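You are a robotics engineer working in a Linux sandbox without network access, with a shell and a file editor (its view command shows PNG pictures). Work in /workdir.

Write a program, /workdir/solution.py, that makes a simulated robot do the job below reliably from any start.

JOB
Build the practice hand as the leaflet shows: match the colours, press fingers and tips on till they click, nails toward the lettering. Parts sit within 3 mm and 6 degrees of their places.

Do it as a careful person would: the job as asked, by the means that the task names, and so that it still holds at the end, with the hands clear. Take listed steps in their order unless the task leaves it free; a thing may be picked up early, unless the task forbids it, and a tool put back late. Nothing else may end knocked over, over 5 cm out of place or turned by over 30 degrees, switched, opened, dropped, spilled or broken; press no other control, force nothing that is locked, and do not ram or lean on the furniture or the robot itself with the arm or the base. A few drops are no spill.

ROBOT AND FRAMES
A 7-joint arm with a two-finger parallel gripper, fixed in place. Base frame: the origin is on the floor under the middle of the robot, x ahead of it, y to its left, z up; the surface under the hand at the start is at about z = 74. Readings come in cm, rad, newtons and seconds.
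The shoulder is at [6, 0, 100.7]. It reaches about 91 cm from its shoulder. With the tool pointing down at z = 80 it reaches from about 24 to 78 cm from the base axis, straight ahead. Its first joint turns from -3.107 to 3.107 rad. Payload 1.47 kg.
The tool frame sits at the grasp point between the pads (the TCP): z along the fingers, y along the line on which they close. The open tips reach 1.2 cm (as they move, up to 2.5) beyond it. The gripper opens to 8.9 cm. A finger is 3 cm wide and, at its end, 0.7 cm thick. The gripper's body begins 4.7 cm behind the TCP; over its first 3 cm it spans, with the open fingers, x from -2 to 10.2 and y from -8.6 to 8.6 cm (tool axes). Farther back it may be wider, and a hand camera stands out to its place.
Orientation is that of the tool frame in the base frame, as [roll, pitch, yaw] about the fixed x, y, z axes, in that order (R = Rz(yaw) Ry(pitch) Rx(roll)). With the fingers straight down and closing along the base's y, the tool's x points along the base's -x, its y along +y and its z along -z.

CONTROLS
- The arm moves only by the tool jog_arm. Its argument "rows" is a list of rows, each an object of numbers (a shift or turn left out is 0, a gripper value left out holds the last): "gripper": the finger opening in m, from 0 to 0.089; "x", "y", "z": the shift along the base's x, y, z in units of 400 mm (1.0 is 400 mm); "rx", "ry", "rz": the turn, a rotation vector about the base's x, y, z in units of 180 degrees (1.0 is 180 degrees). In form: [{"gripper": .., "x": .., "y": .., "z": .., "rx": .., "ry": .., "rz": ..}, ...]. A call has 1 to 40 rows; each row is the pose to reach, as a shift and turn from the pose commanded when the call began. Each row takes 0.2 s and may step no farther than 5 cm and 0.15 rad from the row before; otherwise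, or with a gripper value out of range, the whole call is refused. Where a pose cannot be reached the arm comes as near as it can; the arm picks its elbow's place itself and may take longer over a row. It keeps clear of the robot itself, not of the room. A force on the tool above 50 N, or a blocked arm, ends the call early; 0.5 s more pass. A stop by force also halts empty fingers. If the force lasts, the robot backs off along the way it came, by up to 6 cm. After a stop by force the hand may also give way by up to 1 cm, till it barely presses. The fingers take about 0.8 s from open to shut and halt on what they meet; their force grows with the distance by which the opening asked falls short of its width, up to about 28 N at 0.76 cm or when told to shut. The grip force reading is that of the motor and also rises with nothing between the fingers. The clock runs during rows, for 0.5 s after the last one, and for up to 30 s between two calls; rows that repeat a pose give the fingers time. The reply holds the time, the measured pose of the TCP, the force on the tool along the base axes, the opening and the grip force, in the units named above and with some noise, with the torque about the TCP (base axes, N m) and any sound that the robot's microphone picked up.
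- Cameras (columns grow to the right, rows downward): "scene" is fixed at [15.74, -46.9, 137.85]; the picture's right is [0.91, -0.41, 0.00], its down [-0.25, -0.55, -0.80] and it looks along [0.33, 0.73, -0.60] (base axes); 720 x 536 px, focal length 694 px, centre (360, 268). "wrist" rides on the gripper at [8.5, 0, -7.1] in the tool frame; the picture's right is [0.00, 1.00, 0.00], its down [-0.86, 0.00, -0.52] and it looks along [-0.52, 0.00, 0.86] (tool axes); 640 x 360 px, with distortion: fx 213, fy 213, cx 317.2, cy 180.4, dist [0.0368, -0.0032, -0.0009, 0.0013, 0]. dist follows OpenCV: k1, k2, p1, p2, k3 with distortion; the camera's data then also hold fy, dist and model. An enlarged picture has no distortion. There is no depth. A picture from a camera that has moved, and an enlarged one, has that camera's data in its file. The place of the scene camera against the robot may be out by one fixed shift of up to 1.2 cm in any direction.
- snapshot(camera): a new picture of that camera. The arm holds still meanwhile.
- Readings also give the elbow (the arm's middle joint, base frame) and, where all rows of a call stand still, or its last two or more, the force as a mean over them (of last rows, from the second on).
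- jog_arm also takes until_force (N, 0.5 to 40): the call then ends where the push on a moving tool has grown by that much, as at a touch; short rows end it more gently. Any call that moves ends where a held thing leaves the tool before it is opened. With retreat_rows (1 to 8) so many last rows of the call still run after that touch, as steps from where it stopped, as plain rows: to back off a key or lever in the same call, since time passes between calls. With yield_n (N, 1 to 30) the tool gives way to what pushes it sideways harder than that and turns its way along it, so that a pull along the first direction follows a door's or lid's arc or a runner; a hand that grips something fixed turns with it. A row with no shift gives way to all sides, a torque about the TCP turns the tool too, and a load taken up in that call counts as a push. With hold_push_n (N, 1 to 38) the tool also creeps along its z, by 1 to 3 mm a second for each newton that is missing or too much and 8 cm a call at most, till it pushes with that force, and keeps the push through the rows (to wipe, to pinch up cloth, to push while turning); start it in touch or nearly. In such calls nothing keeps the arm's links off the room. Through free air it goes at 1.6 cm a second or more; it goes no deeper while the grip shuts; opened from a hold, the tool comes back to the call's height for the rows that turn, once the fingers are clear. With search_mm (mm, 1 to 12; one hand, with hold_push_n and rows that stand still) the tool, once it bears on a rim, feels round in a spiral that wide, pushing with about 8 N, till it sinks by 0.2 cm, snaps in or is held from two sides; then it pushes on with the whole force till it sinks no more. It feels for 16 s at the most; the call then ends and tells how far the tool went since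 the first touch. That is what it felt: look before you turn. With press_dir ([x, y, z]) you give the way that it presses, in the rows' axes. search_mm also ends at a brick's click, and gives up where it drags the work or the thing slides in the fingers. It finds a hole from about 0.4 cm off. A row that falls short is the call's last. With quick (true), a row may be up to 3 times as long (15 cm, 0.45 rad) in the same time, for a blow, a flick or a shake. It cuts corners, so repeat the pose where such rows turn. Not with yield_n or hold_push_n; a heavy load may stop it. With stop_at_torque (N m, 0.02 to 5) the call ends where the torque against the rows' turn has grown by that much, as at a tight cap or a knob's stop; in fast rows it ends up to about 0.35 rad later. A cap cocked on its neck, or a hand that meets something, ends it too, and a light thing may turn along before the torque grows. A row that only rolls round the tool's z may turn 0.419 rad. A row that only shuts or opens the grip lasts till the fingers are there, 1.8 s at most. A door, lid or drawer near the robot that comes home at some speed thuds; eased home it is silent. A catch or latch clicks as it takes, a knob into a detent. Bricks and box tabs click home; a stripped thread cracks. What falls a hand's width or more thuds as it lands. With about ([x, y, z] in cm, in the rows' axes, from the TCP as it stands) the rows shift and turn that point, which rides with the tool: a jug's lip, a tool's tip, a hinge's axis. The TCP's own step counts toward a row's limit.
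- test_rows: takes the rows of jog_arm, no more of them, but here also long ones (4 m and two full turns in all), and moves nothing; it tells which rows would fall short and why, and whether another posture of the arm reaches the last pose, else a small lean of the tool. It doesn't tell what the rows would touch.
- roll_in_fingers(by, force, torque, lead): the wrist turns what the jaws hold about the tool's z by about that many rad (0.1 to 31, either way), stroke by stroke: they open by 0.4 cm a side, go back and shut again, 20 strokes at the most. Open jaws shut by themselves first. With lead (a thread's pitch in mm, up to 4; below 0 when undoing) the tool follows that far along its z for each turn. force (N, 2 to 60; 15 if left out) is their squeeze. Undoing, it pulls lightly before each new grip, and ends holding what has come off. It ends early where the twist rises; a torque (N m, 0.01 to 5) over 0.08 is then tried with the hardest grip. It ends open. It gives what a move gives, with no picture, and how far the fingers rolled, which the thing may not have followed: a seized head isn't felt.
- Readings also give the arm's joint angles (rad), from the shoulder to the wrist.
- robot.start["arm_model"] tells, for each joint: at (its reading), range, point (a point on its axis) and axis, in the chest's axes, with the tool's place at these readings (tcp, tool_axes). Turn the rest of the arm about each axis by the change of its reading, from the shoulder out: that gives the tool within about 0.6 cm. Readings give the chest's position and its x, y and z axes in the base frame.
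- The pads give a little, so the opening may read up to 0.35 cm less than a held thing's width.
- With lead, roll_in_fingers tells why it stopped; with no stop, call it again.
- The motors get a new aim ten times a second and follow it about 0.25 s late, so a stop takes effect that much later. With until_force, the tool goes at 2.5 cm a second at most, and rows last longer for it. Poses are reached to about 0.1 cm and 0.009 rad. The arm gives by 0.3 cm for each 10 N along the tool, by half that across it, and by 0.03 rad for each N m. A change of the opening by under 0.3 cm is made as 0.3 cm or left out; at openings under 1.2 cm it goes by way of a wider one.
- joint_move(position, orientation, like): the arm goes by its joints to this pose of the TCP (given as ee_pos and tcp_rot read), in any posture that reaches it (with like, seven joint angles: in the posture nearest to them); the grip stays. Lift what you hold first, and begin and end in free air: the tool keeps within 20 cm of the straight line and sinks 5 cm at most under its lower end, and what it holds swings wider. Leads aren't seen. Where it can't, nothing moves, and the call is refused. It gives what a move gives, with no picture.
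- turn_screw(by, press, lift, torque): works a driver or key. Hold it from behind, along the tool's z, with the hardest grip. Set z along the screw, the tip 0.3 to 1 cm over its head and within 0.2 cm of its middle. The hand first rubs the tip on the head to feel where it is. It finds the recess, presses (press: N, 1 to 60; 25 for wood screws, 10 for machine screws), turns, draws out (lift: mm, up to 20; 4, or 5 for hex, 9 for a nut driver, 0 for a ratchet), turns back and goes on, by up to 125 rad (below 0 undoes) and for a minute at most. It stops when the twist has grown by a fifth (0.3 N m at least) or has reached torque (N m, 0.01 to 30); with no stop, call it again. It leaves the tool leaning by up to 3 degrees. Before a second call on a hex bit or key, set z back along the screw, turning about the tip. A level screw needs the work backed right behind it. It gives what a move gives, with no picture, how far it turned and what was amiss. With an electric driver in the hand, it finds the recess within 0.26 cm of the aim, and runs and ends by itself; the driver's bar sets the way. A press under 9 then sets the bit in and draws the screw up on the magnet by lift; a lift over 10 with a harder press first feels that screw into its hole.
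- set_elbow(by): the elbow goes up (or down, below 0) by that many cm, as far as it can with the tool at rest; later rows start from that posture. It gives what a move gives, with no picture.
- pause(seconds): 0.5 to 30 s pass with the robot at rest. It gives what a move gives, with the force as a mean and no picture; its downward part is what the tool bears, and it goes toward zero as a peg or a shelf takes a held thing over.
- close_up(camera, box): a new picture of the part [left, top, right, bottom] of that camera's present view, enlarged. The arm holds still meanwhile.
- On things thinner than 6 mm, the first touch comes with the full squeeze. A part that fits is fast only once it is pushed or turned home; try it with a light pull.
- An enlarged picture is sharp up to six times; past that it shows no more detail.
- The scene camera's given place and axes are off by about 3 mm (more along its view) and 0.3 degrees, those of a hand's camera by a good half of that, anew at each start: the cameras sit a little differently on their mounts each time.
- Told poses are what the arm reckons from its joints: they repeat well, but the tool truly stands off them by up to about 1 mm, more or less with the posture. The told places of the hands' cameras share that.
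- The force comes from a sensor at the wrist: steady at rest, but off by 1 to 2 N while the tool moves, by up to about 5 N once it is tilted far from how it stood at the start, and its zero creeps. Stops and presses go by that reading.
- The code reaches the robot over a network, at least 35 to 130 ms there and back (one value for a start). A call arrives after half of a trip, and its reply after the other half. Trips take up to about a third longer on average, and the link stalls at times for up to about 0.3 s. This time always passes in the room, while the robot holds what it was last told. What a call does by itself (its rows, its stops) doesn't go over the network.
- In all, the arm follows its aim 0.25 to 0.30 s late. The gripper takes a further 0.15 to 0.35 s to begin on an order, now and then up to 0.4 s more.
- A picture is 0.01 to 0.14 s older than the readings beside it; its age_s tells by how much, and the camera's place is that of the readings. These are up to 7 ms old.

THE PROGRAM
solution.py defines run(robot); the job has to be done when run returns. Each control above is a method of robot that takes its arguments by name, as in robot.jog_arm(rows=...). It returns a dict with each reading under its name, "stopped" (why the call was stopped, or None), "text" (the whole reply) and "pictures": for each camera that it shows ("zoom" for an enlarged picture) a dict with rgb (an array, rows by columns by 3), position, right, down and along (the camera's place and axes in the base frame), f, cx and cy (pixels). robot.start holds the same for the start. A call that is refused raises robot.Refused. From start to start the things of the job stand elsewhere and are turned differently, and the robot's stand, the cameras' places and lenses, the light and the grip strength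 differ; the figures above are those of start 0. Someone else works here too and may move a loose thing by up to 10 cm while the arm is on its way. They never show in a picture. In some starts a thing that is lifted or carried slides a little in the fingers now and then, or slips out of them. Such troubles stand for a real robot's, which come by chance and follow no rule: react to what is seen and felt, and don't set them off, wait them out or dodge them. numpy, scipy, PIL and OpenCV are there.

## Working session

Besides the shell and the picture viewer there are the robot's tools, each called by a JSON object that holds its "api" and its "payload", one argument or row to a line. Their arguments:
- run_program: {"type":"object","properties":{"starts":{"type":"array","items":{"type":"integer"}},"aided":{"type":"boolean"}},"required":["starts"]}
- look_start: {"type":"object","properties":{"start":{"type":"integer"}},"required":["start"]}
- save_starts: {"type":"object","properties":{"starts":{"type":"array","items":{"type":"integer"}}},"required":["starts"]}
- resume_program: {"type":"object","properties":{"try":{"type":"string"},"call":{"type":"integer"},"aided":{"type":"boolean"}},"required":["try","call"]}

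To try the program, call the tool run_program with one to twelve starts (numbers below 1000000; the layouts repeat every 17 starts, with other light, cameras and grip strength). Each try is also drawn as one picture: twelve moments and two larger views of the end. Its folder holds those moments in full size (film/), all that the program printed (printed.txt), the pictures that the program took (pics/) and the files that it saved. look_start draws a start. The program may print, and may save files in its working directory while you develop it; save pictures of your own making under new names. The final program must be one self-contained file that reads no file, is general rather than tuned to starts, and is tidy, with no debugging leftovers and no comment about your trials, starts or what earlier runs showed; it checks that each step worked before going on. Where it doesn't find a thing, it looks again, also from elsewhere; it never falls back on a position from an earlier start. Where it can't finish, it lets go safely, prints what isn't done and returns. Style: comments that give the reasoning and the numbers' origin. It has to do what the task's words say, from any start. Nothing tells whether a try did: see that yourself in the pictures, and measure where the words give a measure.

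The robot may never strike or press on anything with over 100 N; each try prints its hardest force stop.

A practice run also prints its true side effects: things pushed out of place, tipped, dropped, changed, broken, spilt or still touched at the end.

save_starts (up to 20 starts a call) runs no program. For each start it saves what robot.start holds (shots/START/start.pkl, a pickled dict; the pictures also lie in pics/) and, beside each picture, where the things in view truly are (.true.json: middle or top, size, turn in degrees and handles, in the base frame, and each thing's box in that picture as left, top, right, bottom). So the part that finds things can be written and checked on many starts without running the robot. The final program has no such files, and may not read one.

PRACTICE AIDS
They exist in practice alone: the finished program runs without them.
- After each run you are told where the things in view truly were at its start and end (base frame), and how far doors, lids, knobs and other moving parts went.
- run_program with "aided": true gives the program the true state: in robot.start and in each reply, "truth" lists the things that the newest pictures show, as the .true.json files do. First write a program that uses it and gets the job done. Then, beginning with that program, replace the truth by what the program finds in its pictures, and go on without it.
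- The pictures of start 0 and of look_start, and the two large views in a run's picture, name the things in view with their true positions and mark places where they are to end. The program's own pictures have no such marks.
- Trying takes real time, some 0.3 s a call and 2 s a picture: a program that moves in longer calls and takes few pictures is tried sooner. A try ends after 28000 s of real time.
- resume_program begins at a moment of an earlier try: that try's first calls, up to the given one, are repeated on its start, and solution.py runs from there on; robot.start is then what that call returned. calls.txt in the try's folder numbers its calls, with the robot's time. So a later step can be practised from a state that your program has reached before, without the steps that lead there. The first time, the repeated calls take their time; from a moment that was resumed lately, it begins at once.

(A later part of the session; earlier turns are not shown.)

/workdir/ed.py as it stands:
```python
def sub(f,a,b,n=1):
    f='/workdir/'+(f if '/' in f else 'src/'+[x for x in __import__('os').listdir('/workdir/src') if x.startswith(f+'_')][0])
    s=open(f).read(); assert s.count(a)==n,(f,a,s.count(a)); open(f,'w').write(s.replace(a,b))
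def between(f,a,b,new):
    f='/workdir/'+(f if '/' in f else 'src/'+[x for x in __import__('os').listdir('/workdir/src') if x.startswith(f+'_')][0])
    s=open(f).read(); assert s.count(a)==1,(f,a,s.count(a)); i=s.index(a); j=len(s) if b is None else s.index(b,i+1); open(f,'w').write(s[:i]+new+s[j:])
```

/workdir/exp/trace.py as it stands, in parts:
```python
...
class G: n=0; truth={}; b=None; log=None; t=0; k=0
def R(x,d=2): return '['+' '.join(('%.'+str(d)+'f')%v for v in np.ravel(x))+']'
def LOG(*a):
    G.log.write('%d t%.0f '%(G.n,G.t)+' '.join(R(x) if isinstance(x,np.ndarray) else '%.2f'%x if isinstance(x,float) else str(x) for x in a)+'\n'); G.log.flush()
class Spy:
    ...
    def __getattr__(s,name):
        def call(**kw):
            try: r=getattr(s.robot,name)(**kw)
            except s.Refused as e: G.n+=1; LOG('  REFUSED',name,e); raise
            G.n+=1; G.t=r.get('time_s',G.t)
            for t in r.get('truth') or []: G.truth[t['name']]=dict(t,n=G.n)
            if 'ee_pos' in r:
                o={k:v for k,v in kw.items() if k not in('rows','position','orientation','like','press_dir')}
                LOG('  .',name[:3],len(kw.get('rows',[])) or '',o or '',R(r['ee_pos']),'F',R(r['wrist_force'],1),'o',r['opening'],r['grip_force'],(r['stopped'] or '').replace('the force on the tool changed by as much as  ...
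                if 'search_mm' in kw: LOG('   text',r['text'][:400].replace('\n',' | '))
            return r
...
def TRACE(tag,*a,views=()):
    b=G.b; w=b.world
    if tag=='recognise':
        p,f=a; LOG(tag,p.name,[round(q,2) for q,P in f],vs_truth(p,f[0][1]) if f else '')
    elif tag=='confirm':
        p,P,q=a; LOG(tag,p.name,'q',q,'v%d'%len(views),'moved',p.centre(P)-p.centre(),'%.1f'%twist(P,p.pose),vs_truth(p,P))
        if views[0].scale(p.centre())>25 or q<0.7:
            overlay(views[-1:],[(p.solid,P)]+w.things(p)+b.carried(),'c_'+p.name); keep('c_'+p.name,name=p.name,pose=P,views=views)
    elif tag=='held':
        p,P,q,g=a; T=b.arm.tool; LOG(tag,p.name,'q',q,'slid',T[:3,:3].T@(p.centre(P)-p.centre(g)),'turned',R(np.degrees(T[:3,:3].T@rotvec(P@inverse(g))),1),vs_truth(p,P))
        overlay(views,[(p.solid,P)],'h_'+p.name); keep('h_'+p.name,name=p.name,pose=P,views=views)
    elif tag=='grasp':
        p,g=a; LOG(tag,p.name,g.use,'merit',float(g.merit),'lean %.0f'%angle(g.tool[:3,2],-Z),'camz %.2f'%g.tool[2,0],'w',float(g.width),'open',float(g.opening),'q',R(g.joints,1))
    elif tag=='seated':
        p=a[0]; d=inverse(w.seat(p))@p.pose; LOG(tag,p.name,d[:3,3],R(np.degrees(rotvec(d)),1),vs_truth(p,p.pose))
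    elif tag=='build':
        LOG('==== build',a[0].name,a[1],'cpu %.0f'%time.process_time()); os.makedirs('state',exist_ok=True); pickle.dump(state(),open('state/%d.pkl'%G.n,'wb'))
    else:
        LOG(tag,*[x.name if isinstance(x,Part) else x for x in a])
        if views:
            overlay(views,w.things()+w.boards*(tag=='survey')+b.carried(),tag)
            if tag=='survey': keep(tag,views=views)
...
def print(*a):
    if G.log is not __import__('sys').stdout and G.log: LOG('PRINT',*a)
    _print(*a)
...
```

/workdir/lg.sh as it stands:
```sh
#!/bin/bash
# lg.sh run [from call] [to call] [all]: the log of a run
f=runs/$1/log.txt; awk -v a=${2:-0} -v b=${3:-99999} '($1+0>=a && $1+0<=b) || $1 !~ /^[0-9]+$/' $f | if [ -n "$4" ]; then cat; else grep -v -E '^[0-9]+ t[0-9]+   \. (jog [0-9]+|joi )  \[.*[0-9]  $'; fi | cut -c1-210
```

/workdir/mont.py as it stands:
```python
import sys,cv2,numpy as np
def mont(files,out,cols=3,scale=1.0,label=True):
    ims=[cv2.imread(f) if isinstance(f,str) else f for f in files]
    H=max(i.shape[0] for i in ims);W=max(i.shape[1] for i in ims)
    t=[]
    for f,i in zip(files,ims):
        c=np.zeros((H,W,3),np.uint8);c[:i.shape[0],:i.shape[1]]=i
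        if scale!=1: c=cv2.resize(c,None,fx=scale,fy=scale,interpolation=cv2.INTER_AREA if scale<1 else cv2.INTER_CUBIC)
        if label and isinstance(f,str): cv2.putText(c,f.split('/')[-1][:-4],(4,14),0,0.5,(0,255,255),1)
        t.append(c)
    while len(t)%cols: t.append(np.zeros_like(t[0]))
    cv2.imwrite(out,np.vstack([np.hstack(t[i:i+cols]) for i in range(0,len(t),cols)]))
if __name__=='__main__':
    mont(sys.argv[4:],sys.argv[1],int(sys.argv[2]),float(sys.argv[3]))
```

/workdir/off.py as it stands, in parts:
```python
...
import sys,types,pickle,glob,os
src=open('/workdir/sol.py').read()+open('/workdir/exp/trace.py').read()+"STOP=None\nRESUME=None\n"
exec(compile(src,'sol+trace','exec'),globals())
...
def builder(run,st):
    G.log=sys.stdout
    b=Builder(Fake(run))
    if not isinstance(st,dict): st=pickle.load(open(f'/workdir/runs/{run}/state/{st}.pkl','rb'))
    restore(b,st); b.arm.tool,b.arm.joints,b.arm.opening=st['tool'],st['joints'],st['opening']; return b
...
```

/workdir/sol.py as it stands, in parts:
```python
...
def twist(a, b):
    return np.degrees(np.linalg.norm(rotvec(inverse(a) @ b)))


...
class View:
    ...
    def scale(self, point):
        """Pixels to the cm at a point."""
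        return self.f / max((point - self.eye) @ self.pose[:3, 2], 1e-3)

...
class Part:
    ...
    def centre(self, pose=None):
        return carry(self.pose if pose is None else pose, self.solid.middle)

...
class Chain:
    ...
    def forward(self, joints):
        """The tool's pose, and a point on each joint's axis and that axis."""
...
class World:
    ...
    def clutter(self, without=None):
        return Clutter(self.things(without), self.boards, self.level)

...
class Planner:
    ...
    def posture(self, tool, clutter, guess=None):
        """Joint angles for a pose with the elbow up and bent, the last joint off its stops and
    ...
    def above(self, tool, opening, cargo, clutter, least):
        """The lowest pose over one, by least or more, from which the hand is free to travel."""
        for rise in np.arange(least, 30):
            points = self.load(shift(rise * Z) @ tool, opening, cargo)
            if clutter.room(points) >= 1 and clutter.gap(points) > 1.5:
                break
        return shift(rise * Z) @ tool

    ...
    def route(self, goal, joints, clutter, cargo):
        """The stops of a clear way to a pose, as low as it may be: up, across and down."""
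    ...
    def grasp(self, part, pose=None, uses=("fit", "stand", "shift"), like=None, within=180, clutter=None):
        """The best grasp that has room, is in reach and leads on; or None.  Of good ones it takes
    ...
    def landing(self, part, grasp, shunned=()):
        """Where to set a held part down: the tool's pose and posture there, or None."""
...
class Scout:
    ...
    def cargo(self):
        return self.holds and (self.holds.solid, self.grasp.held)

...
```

```bash
cd /workdir; ./lg.sh $(ls runs | grep _start0$ | tail -1) 45
```

```text
45 t40 confirm ring q 1.00 v1 moved [0.03 0.03 0.11] 4.3 T(0) d[-0.08 -0.03 -0.06] tilt 0/0 yaw -167/13
45 t40 grasp ring fit merit -0.88 lean 30 camz -0.50 w 4.40 open 5.60 q [0.7 0.7 0.0 1.8 -1.0 0.3 -1.8]
48 t43 confirm ring q 0.81 v1 moved [-0.17 -0.11 0.00] 3.0 T(0) d[-0.25 -0.14 -0.06] tilt 3/0 yaw -167/13
48 t43 confirm ring q 0.84 v2 moved [0.17 0.08 -0.11] 1.6 T(0) d[-0.08 -0.06 -0.17] tilt 2/0 yaw -167/13
48 t43 grasp ring fit merit -0.86 lean 39 camz -0.63 w 4.40 open 5.60 q [0.8 0.7 -0.1 1.8 -1.4 0.3 -1.3]
50 t48   . jog 13 {'until_force': 4.0} [54.93 42.41 77.49] F [1.6 1.0 -0.4] o 5.59 0.10  
53 t52 held ring q 0.45 slid [0.07 -0.07 0.05] turned [0.4 1.2 -0.8] T(0) d[-0.04 -0.14 -0.32] tilt 4/0 yaw -167/13
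53 t52 held ring q 0.56 slid [0.03 -0.11 0.21] turned [-0.9 5.3 -0.5] T(0) d[0.10 -0.15 -0.42] tilt 7/0 yaw -166/13
55 t59 confirm base q 0.62 v1 moved [-0.09 -0.01 0.01] 0.1 T(0) d[0.06 -0.14 -0.35] tilt 0/0 yaw -130/-130
56 t59 confirm base q 0.66 v1 moved [-0.03 -0.01 0.05] 0.5 T(0) d[0.03 -0.15 -0.30] tilt 0/0 yaw -130/-130
58 t62 held ring q 0.40 slid [0.07 -0.07 0.05] turned [0.1 1.2 -0.5] T(0) d[-0.05 -0.13 -0.30] tilt 2/2 yaw -130/49
58 t62 held ring q 0.48 slid [0.20 -0.08 0.12] turned [0.0 3.4 -0.7] T(0) d[-0.08 -0.17 -0.43] tilt 4/2 yaw -130/49
59 t62 confirm base q 0.86 v2 moved [-0.07 -0.06 0.13] 0.7 T(0) d[-0.03 -0.22 -0.17] tilt 0/0 yaw -130/-130
61 t64 over
62 t68   . jog 15 {'until_force': 5.0} [44.15 25.27 78.66] F [0.6 1.9 -1.6] o 4.39 27.80 stopped in row 15: FORCE; the commanded pose now lies on the row's line, as far along as the tool got 
62 t68 slid [0.03 0.12 0.04]
63 t69   . jog 8 {'hold_push_n': 10} [44.11 25.19 78.59] F [2.8 3.3 -3.0] o 4.39 27.40 stopped in row 7: the force on the tool passed its limit at 50 N (the readings are from after the stop); the commanded pose
63 t69 pushed 10 [-0.01 0.04 -0.03]
64 t70   . jog 1  [44.13 25.23 78.57] F [-0.3 -0.3 0.8] o 4.39 27.70  {'stops so far': '1, the hardest at 50 N'}
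65 t72   . jog 1  [44.15 25.26 78.57] F [1.0 0.7 -2.1] o 5.40 0.20  {'stops so far': '1, the hardest at 50 N'}
66 t72   . jog 1  [44.22 25.25 80.58] F [1.0 1.0 -1.9] o 5.40 0.10  {'stops so far': '1, the hardest at 50 N'}
67 t72 confirm ring q 0.48 v1 moved [0.02 0.01 0.01] 0.7 T(0) d[-0.01 -0.11 -0.17] tilt 0/0 yaw -130/49
67 t72 seated ring [0.00 0.00 0.00] [0.0 0.0 0.0] T(0) d[-0.03 -0.12 -0.17] tilt 0/0 yaw -130/49
67 t72 ==== build palm 0 cpu 13
68 t74   . jog 1  [44.24 25.29 81.52] F [0.9 0.6 -2.2] o 5.40 0.00  {'stops so far': '1, the hardest at 50 N'}
69 t76   . joi   [50.71 50.69 98.33] F [0.0 0.6 -2.9] o 5.40 0.00  {'stops so far': '1, the hardest at 50 N'}
70 t78   . joi   [55.26 47.52 100.92] F [-0.2 0.2 -0.6] o 5.40 0.10  {'stops so far': '1, the hardest at 50 N'}
73 t78 confirm palm q 0.97 v1 moved [-0.11 0.02 -0.08] 0.1 T(0) d[-0.03 0.00 -0.07] tilt 0/0 yaw -83/-83
73 t78 grasp palm fit merit -0.32 lean 10 camz 0.17 w 3.20 open 4.80 q [0.7 1.0 0.1 1.1 0.0 1.0 -0.9]
74 t79   . jog 1  [55.24 47.53 100.93] F [-0.1 0.2 -0.6] o 4.80 0.00  {'stops so far': '1, the hardest at 50 N'}
75 t81   . jog 4  [54.42 52.63 88.14] F [0.1 -0.1 0.0] o 4.80 0.00  {'stops so far': '1, the hardest at 50 N'}
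76 t81 confirm palm q 0.94 v1 moved [-0.03 -0.06 -0.05] 0.1 T(0) d[-0.05 -0.06 -0.12] tilt 0/0 yaw -83/-83
76 t81 confirm palm q 0.93 v2 moved [0.01 0.04 0.05] 0.1 T(0) d[-0.04 -0.02 -0.07] tilt 0/0 yaw -83/-83
76 t81 grasp palm fit merit -0.32 lean 10 camz 0.17 w 3.20 open 4.80 q [0.7 1.0 0.1 1.1 0.0 1.0 -0.9]
77 t82   . jog 1  [54.41 52.61 88.13] F [0.1 0.1 -0.2] o 4.80 0.10  {'stops so far': '1, the hardest at 50 N'}
78 t85   . jog 13 {'until_force': 4.0} [54.37 52.62 82.18] F [-0.1 0.4 -0.2] o 4.80 0.00  {'stops so far': '1, the hardest at 50 N'}
79 t87   . jog 1  [54.36 52.61 82.16] F [0.0 0.1 -0.2] o 3.07 27.30  {'stops so far': '1, the hardest at 50 N'}
80 t88   . jog 2  [54.38 52.60 84.17] F [0.0 0.1 -1.5] o 3.07 27.80  {'stops so far': '1, the hardest at 50 N'}
81 t88 held palm q 0.86 slid [0.03 -0.05 0.01] turned [-0.3 -0.1 -0.2] T(0) d[-0.07 -0.01 -0.16] tilt 0/0 yaw -83/-83
82 t89   . jog 2  [54.41 52.59 88.26] F [0.2 0.2 -1.9] o 3.07 28.00  {'stops so far': '1, the hardest at 50 N'}
83 t92   . joi   [39.31 19.45 88.20] F [0.1 0.3 -1.3] o 3.07 27.70  {'stops so far': '1, the hardest at 50 N'}
84 t92   . jog 1  [39.31 19.41 86.47] F [-0.2 0.3 -0.6] o 3.07 28.10  {'stops so far': '1, the hardest at 50 N'}
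85 t92 confirm base q 0.87 v1 moved [0.03 0.10 0.01] 0.1 T(0) d[-0.01 -0.02 -0.17] tilt 0/0 yaw -131/-131
86 t92 confirm base q 0.94 v1 moved [0.03 0.03 0.02] 0.4 T(0) d[0.02 0.00 -0.15] tilt 0/0 yaw -131/-131
87 t95   . jog 6  [44.59 25.75 87.75] F [0.4 0.3 -1.3] o 3.07 27.80  {'stops so far': '1, the hardest at 50 N'}
88 t95 held palm q 0.86 slid [-0.00 0.06 -0.03] turned [0.3 0.3 0.3] T(0) d[-0.03 0.00 -0.04] tilt 0/0 yaw -131/-131
89 t95 confirm base q 1.00 v2 moved [0.01 -0.02 0.04] 0.2 T(0) d[0.03 -0.02 -0.11] tilt 0/0 yaw -131/-131
90 t96   . jog 1  [44.61 25.73 87.12] F [0.3 0.3 -1.3] o 3.07 28.00  {'stops so far': '1, the hardest at 50 N'}
91 t96 over
92 t99   . jog 10 {'until_force': 5.0} [44.62 25.75 84.57] F [-0.1 0.3 -0.1] o 3.07 27.90 stopped in row 10: FORCE; the commanded pose now lies on the row's line, as far along as the tool got {'stops so far': '
92 t99 slid [0.05 0.03 0.03]
93 t101   . jog 8 {'hold_push_n': 10} [44.62 25.74 84.56] F [-3.5 -1.9 7.5] o 3.07 28.10  {'mean force': [-3.69, -2.06, 7.93], 'stops so far': '1, the hardest at 50 N'}
93 t101 pushed 10 [0.05 0.02 0.02]
94 t102   . jog 1  [44.62 25.74 84.57] F [-1.9 -0.7 3.7] o 3.07 27.80  {'stops so far': '1, the hardest at 50 N'}
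95 t104   . jog 1  [44.62 25.75 84.57] F [0.2 0.3 -0.1] o 4.20 0.00  {'stops so far': '1, the hardest at 50 N'}
96 t106   . jog 4  [44.59 25.72 90.23] F [0.2 0.3 -0.1] o 4.20 0.20  {'stops so far': '1, the hardest at 50 N'}
97 t106 confirm palm q 0.94 v1 moved [0.04 -0.00 -0.01] 0.3 T(0) d[-0.02 0.05 -0.07] tilt 0/0 yaw -131/-131
97 t106 seated palm [-0.01 0.01 -0.01] [-0.2 -0.1 -0.1] T(0) d[-0.02 0.05 -0.07] tilt 0/0 yaw -131/-131
97 t106 ==== build red finger 0 cpu 14
98 t108   . jog 2  [44.54 25.69 94.57] F [0.2 0.0 -0.4] o 4.20 0.10  {'stops so far': '1, the hardest at 50 N'}
99 t110   . joi   [49.31 -4.55 94.56] F [0.5 0.4 -0.4] o 4.20 0.00  {'stops so far': '1, the hardest at 50 N'}
100 t112   . jog 2  [49.31 -4.58 86.51] F [0.5 0.4 -0.3] o 4.20 0.00  {'stops so far': '1, the hardest at 50 N'}
103 t112 confirm red finger q 1.00 v1 moved [-0.19 0.21 0.06] 0.9 T(0) d[-0.04 0.03 -0.06] tilt 94/94 yaw 148/-45
103 t112 confirm red tip q 0.96 v1 moved [-0.13 0.18 -0.07] 3.8 T(0) d[0.02 -0.01 -0.15] tilt 91/93 yaw 50/47
103 t112 confirm orange finger q 0.97 v1 moved [-0.17 0.19 -0.06] 2.2 T(0) d[-0.11 -0.01 -0.19] tilt 91/91 yaw 7/152
103 t112 confirm blue finger q 0.88 v1 moved [-0.10 0.14 0.08] 2.1 T(0) d[0.07 -0.02 -0.02] tilt 3/0 yaw -5/-90
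103 t112 confirm purple finger q 0.99 v1 moved [-0.14 0.18 0.11] 0.1 T(0) d[-0.01 0.02 -0.05] tilt 0/0 yaw 6/-90
103 t112 confirm orange tip q 0.81 v1 moved [-0.15 0.12 -0.12] 1.5 T(0) d[0.01 -0.12 -0.23] tilt 93/92 yaw -18/-12
103 t112 confirm blue tip q 0.91 v1 moved [-0.15 0.18 -0.03] 1.5 T(0) d[-0.08 -0.04 -0.18] tilt 93/92 yaw 86/88
103 t112 confirm purple tip q 0.83 v1 moved [-0.14 0.01 -0.24] 5.6 T(0) d[0.02 -0.20 -0.31] tilt 98/92 yaw 7/38
103 t112 grasp red finger stand merit -0.18 lean 49 camz 0.76 w 2.14 open 2.70 q [-0.5 0.4 0.2 2.4 1.4 0.8 -2.6]
104 t113   . jog 1  [49.27 -4.56 86.47] F [0.4 0.3 -0.3] o 2.71 0.10  {'stops so far': '1, the hardest at 50 N'}
105 t115   . joi   [51.81 0.37 80.67] F [0.7 0.6 -2.6] o 2.71 0.00  {'stops so far': '1, the hardest at 50 N'}
106 t115 confirm red finger q 1.00 v1 moved [-0.03 -0.01 0.07] 1.6 T(0) d[-0.07 0.02 0.01] tilt 94/94 yaw 148/-45
106 t115 confirm red finger q 0.99 v2 moved [0.02 0.00 -0.07] 0.5 T(0) d[-0.05 0.02 -0.06] tilt 94/94 yaw 148/-45
106 t115 grasp red finger stand merit -0.04 lean 49 camz 0.75 w 2.14 open 2.70 q [-0.5 0.3 0.2 2.4 1.4 0.8 -2.5]
107 t116   . jog 1  [51.81 0.36 80.70] F [0.7 0.6 -2.6] o 2.71 0.10  {'stops so far': '1, the hardest at 50 N'}
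108 t118   . jog 7 {'until_force': 4.0} [51.89 0.34 77.66] F [0.7 0.7 -2.7] o 2.71 0.00  {'stops so far': '1, the hardest at 50 N'}
109 t120   . jog 1  [51.89 0.35 77.68] F [0.8 0.7 -2.5] o 2.09 27.90  {'stops so far': '1, the hardest at 50 N'}
110 t121   . jog 2  [51.88 0.41 80.66] F [0.8 0.5 -2.9] o 2.09 27.70  {'stops so far': '1, the hardest at 50 N'}
111 t121 held red finger q 0.84 slid [0.03 0.01 0.03] turned [-0.1 0.1 0.1] T(0) d[-0.02 0.00 -0.08] tilt 94/94 yaw 148/-45
112 t123   . jog 2  [51.88 0.48 86.79] F [0.7 0.6 -2.9] o 2.09 28.40  {'stops so far': '1, the hardest at 50 N'}
113 t126   . joi   [51.81 16.74 86.75] F [-1.4 -1.1 1.3] o 2.09 27.60  {'stops so far': '1, the hardest at 50 N'}
114 t127   . jog 3  [51.80 16.81 78.79] F [-1.3 -1.3 1.1] o 2.09 28.10  {'stops so far': '1, the hardest at 50 N'}
115 t127 held red finger q 0.84 slid [0.10 -0.04 0.10] turned [0.2 0.3 0.5] T(0) d[-0.00 0.00 -0.18] tilt 1/0 yaw 149/39
116 t129   . jog 1  [51.88 16.77 78.12] F [-1.5 -1.2 1.1] o 2.09 27.70  {'stops so far': '1, the hardest at 50 N'}
117 t130   . jog 6 {'until_force': 3.0} [51.89 16.77 76.81] F [-1.6 -1.5 1.9] o 2.09 27.70 stopped in row 6: FORCE; the commanded pose now lies on the row's line, as far along as the tool got {'stops so far': '
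117 t130 set down [0.08 0.06 -0.06]
118 t132   . jog 1  [51.89 16.76 76.81] F [-1.5 -1.3 1.1] o 3.12 0.00  {'stops so far': '1, the hardest at 50 N'}
119 t133   . jog 3  [51.83 16.73 80.81] F [-1.5 -1.4 1.1] o 3.12 0.10  {'stops so far': '1, the hardest at 50 N'}
119 t133 ==== build red finger 1 cpu 16
120 t134   . jog 2  [51.71 16.70 84.85] F [-1.4 -1.5 1.1] o 3.12 0.10  {'stops so far': '1, the hardest at 50 N'}
121 t137   . joi   [43.99 15.11 86.52] F [0.8 0.4 0.1] o 3.12 0.10  {'stops so far': '1, the hardest at 50 N'}
124 t137 confirm red finger q 1.00 v1 moved [0.20 0.12 -0.16] 0.5 T(0) d[0.08 -0.03 -0.10] tilt 0/0 yaw 149/38
124 t137 confirm red tip q 0.92 v1 moved [0.12 -0.13 0.09] 6.5 T(0) d[0.13 -0.14 -0.06] tilt 91/93 yaw 55/47
124 t137 confirm orange finger q 0.96 v1 moved [0.09 -0.19 0.04] 1.0 T(0) d[-0.02 -0.19 -0.14] tilt 91/91 yaw 6/152
124 t137 confirm green finger q 1.00 v1 moved [-0.04 0.05 0.05] 0.2 T(0) d[0.12 -0.17 -0.29] tilt 89/91 yaw -153/-150
124 t137 confirm purple finger q 0.86 v1 moved [0.11 -0.06 0.05] 0.6 T(0) d[0.10 -0.05 -0.00] tilt 1/0 yaw 6/-90
124 t137 confirm orange tip q 0.79 v1 moved [0.13 -0.08 0.16] 3.3 T(0) d[0.14 -0.19 -0.07] tilt 90/92 yaw -5/-12
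124 t137 confirm blue tip q 0.83 v1 moved [-0.01 -0.11 0.00] 1.4 T(0) d[-0.09 -0.15 -0.17] tilt 93/92 yaw 84/88
124 t137 grasp red finger fit merit -0.38 lean 0 camz 0.00 w 2.14 open 3.33 q [0.4 0.4 -0.0 2.2 0.0 0.6 0.3]
125 t139   . jog 1  [44.02 15.11 86.54] F [0.9 0.3 0.2] o 3.41 0.00  {'stops so far': '1, the hardest at 50 N'}
126 t140   . joi   [51.17 15.33 79.65] F [0.0 0.2 0.6] o 3.41 0.10  {'stops so far': '1, the hardest at 50 N'}
127 t140 confirm red finger q 0.99 v1 moved [0.07 -0.01 0.11] 1.2 T(0) d[0.15 -0.04 0.01] tilt 0/0 yaw 148/38
127 t140 confirm red finger q 0.99 v2 moved [-0.07 0.01 -0.08] 0.2 T(0) d[0.08 -0.04 -0.07] tilt 0/0 yaw 148/38
127 t140 grasp red finger fit merit -0.39 lean 0 camz 0.01 w 2.14 open 3.33 q [0.4 0.4 -0.0 2.2 0.0 0.6 0.4]
128 t141   . jog 1  [50.65 15.32 79.73] F [0.3 -0.1 0.2] o 3.41 0.10  {'stops so far': '1, the hardest at 50 N'}
129 t144   . jog 7 {'until_force': 4.0} [50.63 15.30 76.66] F [0.2 0.0 0.3] o 3.41 0.00  {'stops so far': '1, the hardest at 50 N'}
130 t145   . jog 1  [50.63 15.31 76.75] F [0.1 0.1 0.3] o 2.11 27.80  {'stops so far': '1, the hardest at 50 N'}
131 t146   . jog 2  [50.66 15.32 78.79] F [0.3 0.1 0.1] o 2.11 27.50  {'stops so far': '1, the hardest at 50 N'}
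132 t146 held red finger q 0.86 slid [-0.06 0.03 -0.00] turned [-0.3 -0.4 0.0] T(0) d[0.06 -0.01 -0.13] tilt 0/0 yaw 148/38
133 t149   . joi   [49.44 22.34 90.87] F [0.1 0.1 0.0] o 2.11 27.80  {'stops so far': '1, the hardest at 50 N'}
134 t149 confirm base q 1.00 v1 moved [-0.08 -0.01 -0.00] 0.0 T(0) d[-0.04 -0.03 -0.11] tilt 0/0 yaw -131/-131
135 t149 confirm palm q 0.94 v1 moved [-0.01 -0.01 -0.00] 0.3 T(0) d[-0.11 0.03 -0.08] tilt 0/0 yaw -130/-131
136 t151   . jog 5  [48.53 30.28 91.66] F [0.4 -0.4 0.1] o 2.11 27.70  {'stops so far': '1, the hardest at 50 N'}
137 t151 held red finger q 0.72 slid [-0.04 -0.05 0.02] turned [-1.1 -0.8 -0.2] T(0) d[0.03 0.04 -0.08] tilt 1/0 yaw -130/120
137 t151 held red finger q 0.75 slid [-0.13 -0.09 0.11] turned [0.4 0.1 -5.5] T(0) d[-0.02 -0.04 -0.17] tilt 0/0 yaw -125/120
138 t151 confirm palm q 0.88 v2 moved [0.08 0.04 0.01] 0.5 T(0) d[-0.03 0.07 -0.06] tilt 1/0 yaw -130/-131
139 t153   . jog 2  [48.91 30.68 88.54] F [-1.9 0.2 22.0] o 2.11 27.80  {'stops so far': '1, the hardest at 50 N'}
140 t154   . jog 1  [48.97 30.72 88.47] F [-2.8 1.8 40.9] o 2.11 28.10  {'stops so far': '1, the hardest at 50 N'}
140 t154 PRINT the arm falls short
140 t154 ==== build red finger 2 cpu 17
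141 t155   . jog 2  [48.44 30.02 88.66] F [0.2 1.1 2.2] o 2.11 27.60  {'stops so far': '1, the hardest at 50 N'}
141 t155 PRINT no clear way
141 t155 ==== build red finger 3 cpu 17
142 t156   . jog 2  [48.39 29.97 91.66] F [0.0 0.0 -0.1] o 2.11 27.80  {'stops so far': '1, the hardest at 50 N'}
143 t157   . jog 5  [49.37 22.40 91.00] F [0.4 0.0 0.2] o 2.11 27.80  {'stops so far': '1, the hardest at 50 N'}
144 t157 confirm base q 1.00 v1 moved [-0.04 -0.02 -0.00] 0.0 T(0) d[-0.08 -0.05 -0.11] tilt 0/0 yaw -131/-131
145 t157 confirm palm q 0.94 v1 moved [-0.09 -0.08 -0.00] 0.1 T(0) d[-0.06 -0.03 -0.07] tilt 1/0 yaw -131/-131
146 t159   . jog 5  [48.53 30.18 90.71] F [-0.3 0.0 0.4] o 2.11 27.90  {'stops so far': '1, the hardest at 50 N'}
147 t159 held red finger q 0.65 slid [-0.03 -0.04 -0.02] turned [-0.4 -0.4 -0.2] T(0) d[-0.02 0.04 -0.11] tilt 1/1 yaw -130/119
147 t159 held red finger q 0.65 slid [-0.08 -0.07 0.04] turned [1.0 0.5 -6.7] T(0) d[-0.06 0.00 -0.17] tilt 1/1 yaw -124/119
148 t159 confirm palm q 0.92 v2 moved [0.05 0.04 0.01] 0.2 T(0) d[-0.01 0.01 -0.06] tilt 1/0 yaw -131/-131
149 t161   . jog 1  [48.93 30.67 88.56] F [-0.8 2.2 21.1] o 2.11 27.90  {'stops so far': '1, the hardest at 50 N'}
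150 t161   . jog 1  [48.98 30.74 88.51] F [-1.0 5.5 39.9] o 2.11 27.80  {'stops so far': '1, the hardest at 50 N'}
150 t161 PRINT the arm falls short
150 t161 ==== build red finger 4 cpu 18
151 t162   . jog 2  [48.35 29.90 88.67] F [0.0 0.7 1.6] o 2.11 27.70  {'stops so far': '1, the hardest at 50 N'}
151 t162 PRINT no clear way
151 t162 ==== build red finger 5 cpu 18
152 t164   . jog 2  [48.29 29.83 91.67] F [0.3 0.0 0.0] o 2.11 27.70  {'stops so far': '1, the hardest at 50 N'}
153 t165   . jog 5  [49.26 22.24 90.97] F [-0.1 0.2 0.0] o 2.11 27.70  {'stops so far': '1, the hardest at 50 N'}
154 t165 confirm base q 1.00 v1 moved [0.01 0.03 -0.00] 0.0 T(0) d[-0.07 -0.02 -0.12] tilt 0/0 yaw -131/-131
155 t165 confirm palm q 0.95 v1 moved [-0.05 -0.06 -0.01] 0.1 T(0) d[-0.05 -0.02 -0.07] tilt 1/0 yaw -131/-131
156 t167   . jog 5  [48.54 30.20 91.72] F [0.4 0.2 0.2] o 2.11 27.70  {'stops so far': '1, the hardest at 50 N'}
157 t167 held red finger q 0.62 slid [-0.02 -0.00 -0.02] turned [0.9 0.0 -0.1] T(0) d[-0.02 0.06 -0.08] tilt 0/2 yaw -130/119
157 t167 held red finger q 0.63 slid [-0.10 -0.03 0.08] turned [1.9 1.6 -6.8] T(0) d[-0.06 -0.02 -0.18] tilt 2/2 yaw -124/119
158 t167 confirm palm q 0.91 v2 moved [0.06 0.03 0.02] 0.3 T(0) d[0.01 0.01 -0.05] tilt 1/0 yaw -131/-131
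159 t169   . jog 2  [48.89 30.63 88.58] F [-2.2 1.2 21.9] o 2.11 27.80  {'stops so far': '1, the hardest at 50 N'}
160 t170   . jog 1  [48.96 30.67 88.52] F [-2.7 3.4 40.5] o 2.11 27.70  {'stops so far': '1, the hardest at 50 N'}
160 t170 PRINT the arm falls short
160 t170 ==== build red finger 6 cpu 18
161 t171   . jog 2  [48.44 29.95 88.73] F [0.9 1.6 2.5] o 2.11 28.10  {'stops so far': '1, the hardest at 50 N'}
161 t171 PRINT no clear way
161 t171 ==== build red finger 7 cpu 19
162 t172   . jog 2  [48.39 29.81 91.66] F [0.2 0.0 0.0] o 2.11 28.10  {'stops so far': '1, the hardest at 50 N'}
163 t174   . jog 5  [49.28 22.32 91.09] F [-0.4 -0.1 -0.3] o 2.11 27.90  {'stops so far': '1, the hardest at 50 N'}
164 t174 confirm base q 1.00 v1 moved [0.03 -0.02 0.00] 0.0 T(0) d[-0.04 -0.04 -0.12] tilt 0/0 yaw -131/-131
165 t174 confirm palm q 0.95 v1 moved [-0.06 -0.02 -0.01] 0.3 T(0) d[-0.02 -0.03 -0.06] tilt 1/0 yaw -131/-131
166 t176   . jog 5  [48.57 30.36 91.71] F [0.1 0.1 0.0] o 2.11 27.70  {'stops so far': '1, the hardest at 50 N'}
167 t176 held red finger q 0.60 slid [0.02 0.03 0.00] turned [0.9 0.6 -0.0] T(0) d[-0.05 -0.07 -0.10] tilt 1/2 yaw -131/119
167 t176 held red finger q 0.61 slid [-0.13 0.01 0.18] turned [1.4 3.9 -4.5] T(0) d[-0.10 -0.21 -0.28] tilt 4/2 yaw -126/119
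168 t176 confirm palm q 0.91 v2 moved [0.04 0.04 0.00] 0.1 T(0) d[0.02 0.00 -0.06] tilt 1/0 yaw -131/-131
169 t178   . jog 2  [48.98 30.78 88.55] F [-1.2 2.1 19.9] o 2.11 28.20  {'stops so far': '1, the hardest at 50 N'}
170 t179   . jog 1  [49.03 30.76 88.54] F [0.1 6.0 37.1] o 2.11 28.00  {'stops so far': '1, the hardest at 50 N'}
170 t179 PRINT the arm falls short
170 t179 Traceback (most recent call last):
  File "solution.py", line 1874, in run
    try: _run(spy)
         ~~~~^^^^^
  File "solution.py", line 1768, in run
    builder.build(part)
    ~~~~~~~~~~~~~^^^^^^
  File "solution.py", line 1861, in _build
    if not part.built: _bb(s,part)
                       ~~~^^^^^^^^
  File "solution.py", line 1761, in build
    raise Trouble(f"the {part.name} is not built in")
<run_path>.Trouble: the red finger is not built in

170 t179 END cpu 19
```

```bash
cd /workdir; python3 - <<'EOF'
from ed import *
sub('exp/trace.py',"not k.startswith('stopped')","not k.startswith('stop')")
sub('exp/trace.py',".replace('the force on the tool changed by as much as was asked','FORCE')[:130]",".replace('the force on the tool changed by as much as was asked','FORCE').split(';')[0][:80]")
sub('exp/trace.py',"LOG('  REFUSED',name,e)","LOG('  REFUSED',name,e,{k:R(v) for k,v in kw.items() if k!='rows'},R(G.b.arm.joints))")
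sub('exp/trace.py',"        p,P,q=a; LOG(tag,p.name,","        p,P,q=a; LOG(tag if views[0].scale(p.centre())>35 or q<0.7 else 'cfm',p.name,")
EOF
cat > lg.sh <<'EOF'
#!/bin/bash
# lg.sh run [from call] [to call] [all]: the log of a run
f=runs/$1/log.txt; awk -v a=${2:-0} -v b=${3:-99999} '($1+0>=a && $1+0<=b) || $1 !~ /^[0-9]+$/' $f | sed -E "s/\{'stops so far[^}]*\}//" | if [ -n "$4" ]; then cat; else grep -v -E '^[0-9]+ t[0-9]+   \. (jog [0-9]+|joi )  \[.*[0-9]  $| cfm |^ '; fi | cut -c1-190
EOF
./lg.sh 013_start9 40 200 | grep -v "confirm \(orange\|blue\|green\|purple\)" | cut -c1-150 | tail -75
```

```text
84 t88 pushed 10 [-0.15 0.14 -0.08]
88 t92 confirm palm q 0.97 v1 moved [0.02 0.06 -0.11] 0.5 T(0) d[0.02 0.02 -0.16] tilt 0/0 yaw -26/-26
88 t92 seated palm [-0.01 0.02 -0.11] [-0.4 0.0 -0.3] T(0) d[0.02 0.02 -0.16] tilt 0/0 yaw -26/-26
88 t92 ==== build red finger 0 cpu 14
94 t96 confirm red finger q 0.99 v1 moved [0.03 0.07 0.10] 1.4 T(0) d[0.16 0.01 -0.06] tilt 94/94 yaw 53/143
94 t96 grasp red finger stand merit -1.00 lean 34 camz -0.56 w 2.14 open 3.33 q [0.9 0.6 0.0 1.9 -0.8 0.9 -1.0]
97 t102 confirm red finger q 1.00 v1 moved [-0.14 -0.08 0.02] 0.6 T(0) d[0.02 -0.07 -0.05] tilt 94/94 yaw 53/143
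97 t102 confirm red finger q 0.62 v2 moved [0.06 -0.02 -0.03] 3.9 T(0) d[0.08 -0.09 -0.08] tilt 94/94 yaw 53/143
97 t102 PRINT the red finger has moved
97 t102 ==== build red finger 1 cpu 15
102 t105 confirm red finger q 0.99 v1 moved [-0.00 -0.07 -0.04] 1.0 T(0) d[0.01 -0.14 -0.09] tilt 95/94 yaw 53/143
102 t105 grasp red finger stand merit -0.37 lean 30 camz -0.49 w 2.14 open 3.33 q [0.9 0.6 0.0 1.9 -0.8 0.8 -1.0]
105 t108 confirm red finger q 0.95 v1 moved [-0.02 0.05 0.05] 1.3 T(0) d[-0.01 -0.09 -0.04] tilt 93/94 yaw 53/143
105 t108 confirm red finger q 0.96 v2 moved [0.02 -0.03 -0.02] 3.0 T(0) d[0.01 -0.13 -0.06] tilt 94/94 yaw 53/143
105 t108 grasp red finger stand merit -0.28 lean 34 camz -0.56 w 2.14 open 3.33 q [0.9 0.6 0.0 1.9 -0.8 0.9 -1.0]
107 t111   . jog 7 {'until_force': 4.0} [47.65 37.14 76.94] F [0.1 -0.4 0.5] o 3.35 0.10  
110 t114 held red finger q 0.91 slid [0.00 -0.05 -0.02] turned [1.2 -0.5 0.2] T(0) d[0.04 -0.06 -0.05] tilt 94/94 yaw 52/-167
115 t120 held red finger q 0.82 slid [-0.03 -0.07 -0.04] turned [0.6 0.4 -0.6] T(0) d[-0.03 -0.04 -0.13] tilt 0/1 yaw 61/-40
117 t123   . jog 6 {'until_force': 3.0} [33.54 32.20 77.32] F [0.2 -1.0 0.2] o 2.16 28.30 stopped in row 6: FORCE; the commanded pose now lies on the 
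117 t123 set down [-0.04 -0.04 -0.00]
119 t125 ==== build red finger 2 cpu 16
124 t130 confirm red finger q 1.00 v1 moved [0.11 0.08 -0.28] 1.0 T(0) d[-0.02 0.06 0.08] tilt 0/0 yaw 59/-43
124 t130 confirm red tip q 0.93 v1 moved [0.06 -0.04 0.12] 2.1 T(0) d[-0.02 -0.02 -0.04] tilt 90/93 yaw -40/-49
124 t130 grasp red finger fit merit -0.38 lean 0 camz -0.00 w 2.14 open 3.33 q [0.9 0.2 -0.0 2.4 0.0 0.5 0.1]
127 t133 confirm red finger q 1.00 v1 moved [0.02 -0.01 -0.12] 0.3 T(0) d[-0.00 0.06 -0.04] tilt 0/0 yaw 59/-43
127 t133 confirm red finger q 1.00 v2 moved [-0.01 0.00 -0.01] 0.2 T(0) d[-0.01 0.06 -0.04] tilt 0/0 yaw 59/-43
127 t133 grasp red finger fit merit -0.38 lean 0 camz -0.00 w 2.14 open 3.33 q [0.9 0.2 -0.0 2.4 0.0 0.5 0.1]
129 t136   . jog 7 {'until_force': 4.0} [32.17 33.52 77.43] F [0.2 -0.4 0.1] o 3.16 0.10  
132 t138 held red finger q 0.80 slid [0.01 0.01 0.03] turned [-0.1 0.0 -0.1] T(0) d[-0.01 0.05 -0.15] tilt 0/0 yaw 59/-43
135 t143 confirm base q 0.99 v1 moved [0.01 -0.01 -0.00] 0.0 T(0) d[0.08 0.05 -0.11] tilt 0/0 yaw -26/-26
136 t143 confirm palm q 0.83 v1 moved [-0.02 -0.05 0.02] 0.4 T(0) d[0.01 -0.04 -0.15] tilt 0/0 yaw -27/-26
138 t145 held red finger q 0.72 slid [-0.01 -0.08 -0.01] turned [-0.1 0.1 0.5] T(0) d[0.01 0.03 -0.14] tilt 0/0 yaw -27/-128
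138 t145 held red finger q 0.74 slid [-0.05 -0.09 0.02] turned [0.1 0.6 7.7] T(0) d[-0.02 0.07 -0.17] tilt 1/0 yaw -34/-128
139 t145 confirm palm q 0.87 v2 moved [0.02 0.00 0.04] 0.5 T(0) d[0.03 -0.03 -0.11] tilt 0/0 yaw -26/-26
141 t147 PRINT the arm falls short
141 t147 ==== build red finger 3 cpu 17
144 t150 confirm base q 0.96 v1 moved [0.01 -0.16 -0.00] 0.2 T(0) d[-0.01 -0.01 -0.11] tilt 0/0 yaw -26/-26
145 t150 confirm palm q 0.81 v1 moved [0.01 -0.03 0.01] 0.9 T(0) d[0.04 -0.02 -0.09] tilt 0/0 yaw -25/-25
147 t151 held red finger q 0.70 slid [-0.01 0.06 -0.03] turned [0.9 -0.2 -0.4] T(0) d[0.01 0.06 -0.19] tilt 1/1 yaw -24/-122
147 t151 held red finger q 0.71 slid [0.01 0.06 -0.06] turned [1.1 -0.8 3.1] T(0) d[0.04 0.05 -0.16] tilt 1/1 yaw -28/-122
148 t151 confirm palm q 0.90 v2 moved [0.03 0.01 0.02] 0.4 T(0) d[0.07 -0.01 -0.08] tilt 0/0 yaw -25/-25
150 t154 PRINT the arm falls short
150 t154 ==== build red finger 4 cpu 18
152 t157   . jog 3  [-1.30 62.77 90.96] F [0.7 0.0 0.2] o 0.00 22.40 stopped in row 3: the held thing left the tool; the commanded pose is now the mea
152 t157 PRINT stopped in row 3: the held thing left the tool; the commanded pose is now the measured one
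152 t157 ==== build red finger 5 cpu 18
159 t162 recognise red finger [0.97, 0.38] T(0) d[0.10 -0.03 -0.70] tilt 96/94 yaw 113/-70
163 t165 confirm red finger q 0.99 v1 moved [-0.13 -0.07 0.44] 1.4 T(0) d[-0.03 -0.10 -0.26] tilt 95/94 yaw 113/-70
163 t165 grasp red finger shift merit -3.59 lean 7 camz -0.13 w 2.14 open 2.70 q [1.5 0.9 0.0 1.3 0.1 1.0 1.1]
166 t169 confirm red finger q 0.98 v1 moved [0.01 0.10 0.08] 0.9 T(0) d[-0.02 0.00 -0.18] tilt 95/94 yaw 112/-70
166 t169 confirm red finger q 0.98 v2 moved [-0.01 -0.02 0.03] 4.8 T(0) d[-0.02 -0.02 -0.16] tilt 94/94 yaw 112/-70
166 t169 grasp red finger shift merit -3.33 lean 8 camz -0.14 w 2.14 open 2.94 q [1.5 0.9 0.0 1.3 0.1 1.0 1.1]
168 t174   . jog 15 {'until_force': 4.0} [7.07 64.44 76.89] F [0.2 -0.5 0.1] o 3.00 0.10  
171 t177 held red finger q 0.83 slid [0.00 0.01 0.02] turned [0.1 -0.2 0.9] T(0) d[0.01 0.03 -0.09] tilt 94/94 yaw 111/-70
174 t180 held red finger q 0.87 slid [-0.00 0.01 0.02] turned [-0.0 0.1 0.4] T(0) d[-0.00 0.03 -0.14] tilt 90/90 yaw 141/-38
176 t183   . jog 6 {'until_force': 3.0} [25.17 55.22 76.80] F [0.1 -0.6 0.5] o 2.12 27.70 stopped in row 6: FORCE; the commanded pose now lies on the 
176 t183 set down [0.04 0.01 -0.14]
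178 t186 ==== build red finger 6 cpu 20
182 t187 confirm red finger q 0.99 v1 moved [-0.02 -0.08 -0.00] 4.2 T(0) d[0.01 0.06 -0.17] tilt 94/94 yaw 142/-39
182 t187 confirm red tip q 0.82 v1 moved [0.00 -0.05 -0.11] 3.5 T(0) d[-0.02 -0.07 -0.15] tilt 93/93 yaw -49/-49
182 t187 grasp red finger stand merit -0.01 lean 49 camz 0.75 w 2.14 open 2.94 q [1.5 0.7 0.0 2.3 0.7 -0.8 -0.1]
187 t195 confirm red finger q 0.99 v1 moved [-0.06 0.03 -0.00] 1.2 T(0) d[-0.05 0.09 -0.17] tilt 94/94 yaw 142/-39
187 t195 confirm red finger q 0.94 v2 moved [0.03 -0.02 -0.03] 1.9 T(0) d[-0.02 0.07 -0.21] tilt 94/94 yaw 142/-39
187 t195 grasp red finger stand merit 0.01 lean 49 camz 0.75 w 2.14 open 2.94 q [1.5 0.7 0.0 2.3 0.7 -0.7 -0.1]
189 t200   . jog 19 {'until_force': 4.0} [23.32 52.83 76.80] F [0.9 -0.7 0.8] o 2.84 0.00  
192 t203 held red finger q 0.82 slid [0.05 0.03 0.01] turned [-0.1 -0.4 -0.6] T(0) d[-0.00 0.10 -0.03] tilt 93/92 yaw 142/-39
194 t205   REFUSED joint_move it found no way there; nothing moved
194 t205 PRINT it found no way there; nothing moved
194 t205 ==== build red finger 7 cpu 21
195 t205   REFUSED joint_move it found no way there; nothing moved
195 t205 PRINT it found no way there; nothing moved
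195 t205 Traceback (most recent call last):
<run_path>.Trouble: the red finger is not built in

195 t205 END cpu 22
```

```bash
cd /workdir; cat > t.py <<'EOF'
from off import *
b=builder('013_start9',194); p=b.holds; a=b.arm; print(a.tool[:3,3],a.joints)
T,q=b.plan.landing(p,b.grasp._replace(tool=a.tool)); cl=b.world.clutter()
h=b.plan.above(T,a.opening,b.cargo(),cl,2); q=b.plan.posture(h,cl,q)
for t,aa in b.plan.route(h,q,cl,b.cargo()): print(t[:3,3],aa,twist(t,a.tool))
t,aa=b.plan.route(h,q,cl,b.cargo())[0]
for s in np.linspace(0,1,6):
    T,P,ax=a.chain.forward(a.joints+(aa-a.joints)*s); print(T[:3,3],T[:3,2],'wrist',P[5],'elbow',P[3])
print(a.chain.points,a.chain.axes,a.chain.zero,a.chain.tool[:3,3],sep='\n')
EOF
python3 t.py; grep -E "^19[0-4] " runs/013_start9/log.txt | cut -c1-120
```

```text
[23.31 52.77 90.77] [ 1.58  0.29  0.01  2.27  1.31 -0.52 -0.78]
[24.87 54.3  82.78] [ 0.99  0.84 -0.    1.31  0.64  1.49  0.8 ] 104.58147569510591
[24.87 54.3  78.78] [ 0.99  0.91 -0.01  1.31  0.65  1.44  0.76] 104.58148470086662
[23.36 52.72 90.7 ] [ 0.47  0.59 -0.66] wrist [  5.44  38.67 102.88] elbow [  5.88  13.42 127.27]
[21.94 59.81 87.23] [ 0.17  0.63 -0.76] wrist [ 10.59  43.19 103.42] elbow [  7.79  16.15 125.63]
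[20.88 63.75 84.95] [-0.12  0.59 -0.8 ] wrist [ 16.72  46.6  103.81] elbow [ 10.28  18.4  123.7 ]
[20.84 64.05 83.46] [-0.37  0.46 -0.81] wrist [ 23.57  48.7  104.05] elbow [ 13.25  20.03 121.49]
[22.17 60.73 82.65] [-0.56  0.26 -0.79] wrist [ 30.82  49.38 104.17] elbow [ 16.53  20.96 119.03]
[24.87 54.3  82.78] [-0.7   0.02 -0.72] wrist [ 38.17  48.57 104.16] elbow [ 19.95  21.13 116.34]
190 t202   . jog 1  [23.35 52.82 76.82] F [1.2 -0.8 1.1] o 2.08 27.50  
191 t203   . jog 5  [23.31 52.84 85.86] F [1.0 -0.7 0.5] o 2.08 27.60  
192 t203 held red finger q 0.82 slid [0.05 0.03 0.01] turned [-0.1 -0.4 -0.6] T(0) d[-0.00 0.10 -0.03] tilt 93/92 yaw 14
193 t205   . jog 2  [23.31 52.77 90.77] F [1.3 -0.6 0.4] o 2.08 28.60  
194 t205   REFUSED joint_move it found no way there; nothing moved
194 t205 PRINT it found no way there; nothing moved
194 t205 ==== build red finger 7 cpu 21Traceback (most recent call last):
  File "/workdir/t.py", line 9, in <module>
    print(a.chain.points,a.chain.axes,a.chain.zero,a.chain.tool[:3,3],sep='\n')
    ~~~~~^^^^^^^^^^^^^^^^^^^^^^^^^^^^^^^^^^^^^^^^^^^^^^^^^^^^^^^^^^^^^^^^^^^^^^
TypeError: print() got an unexpected keyword argument 'sep'
```

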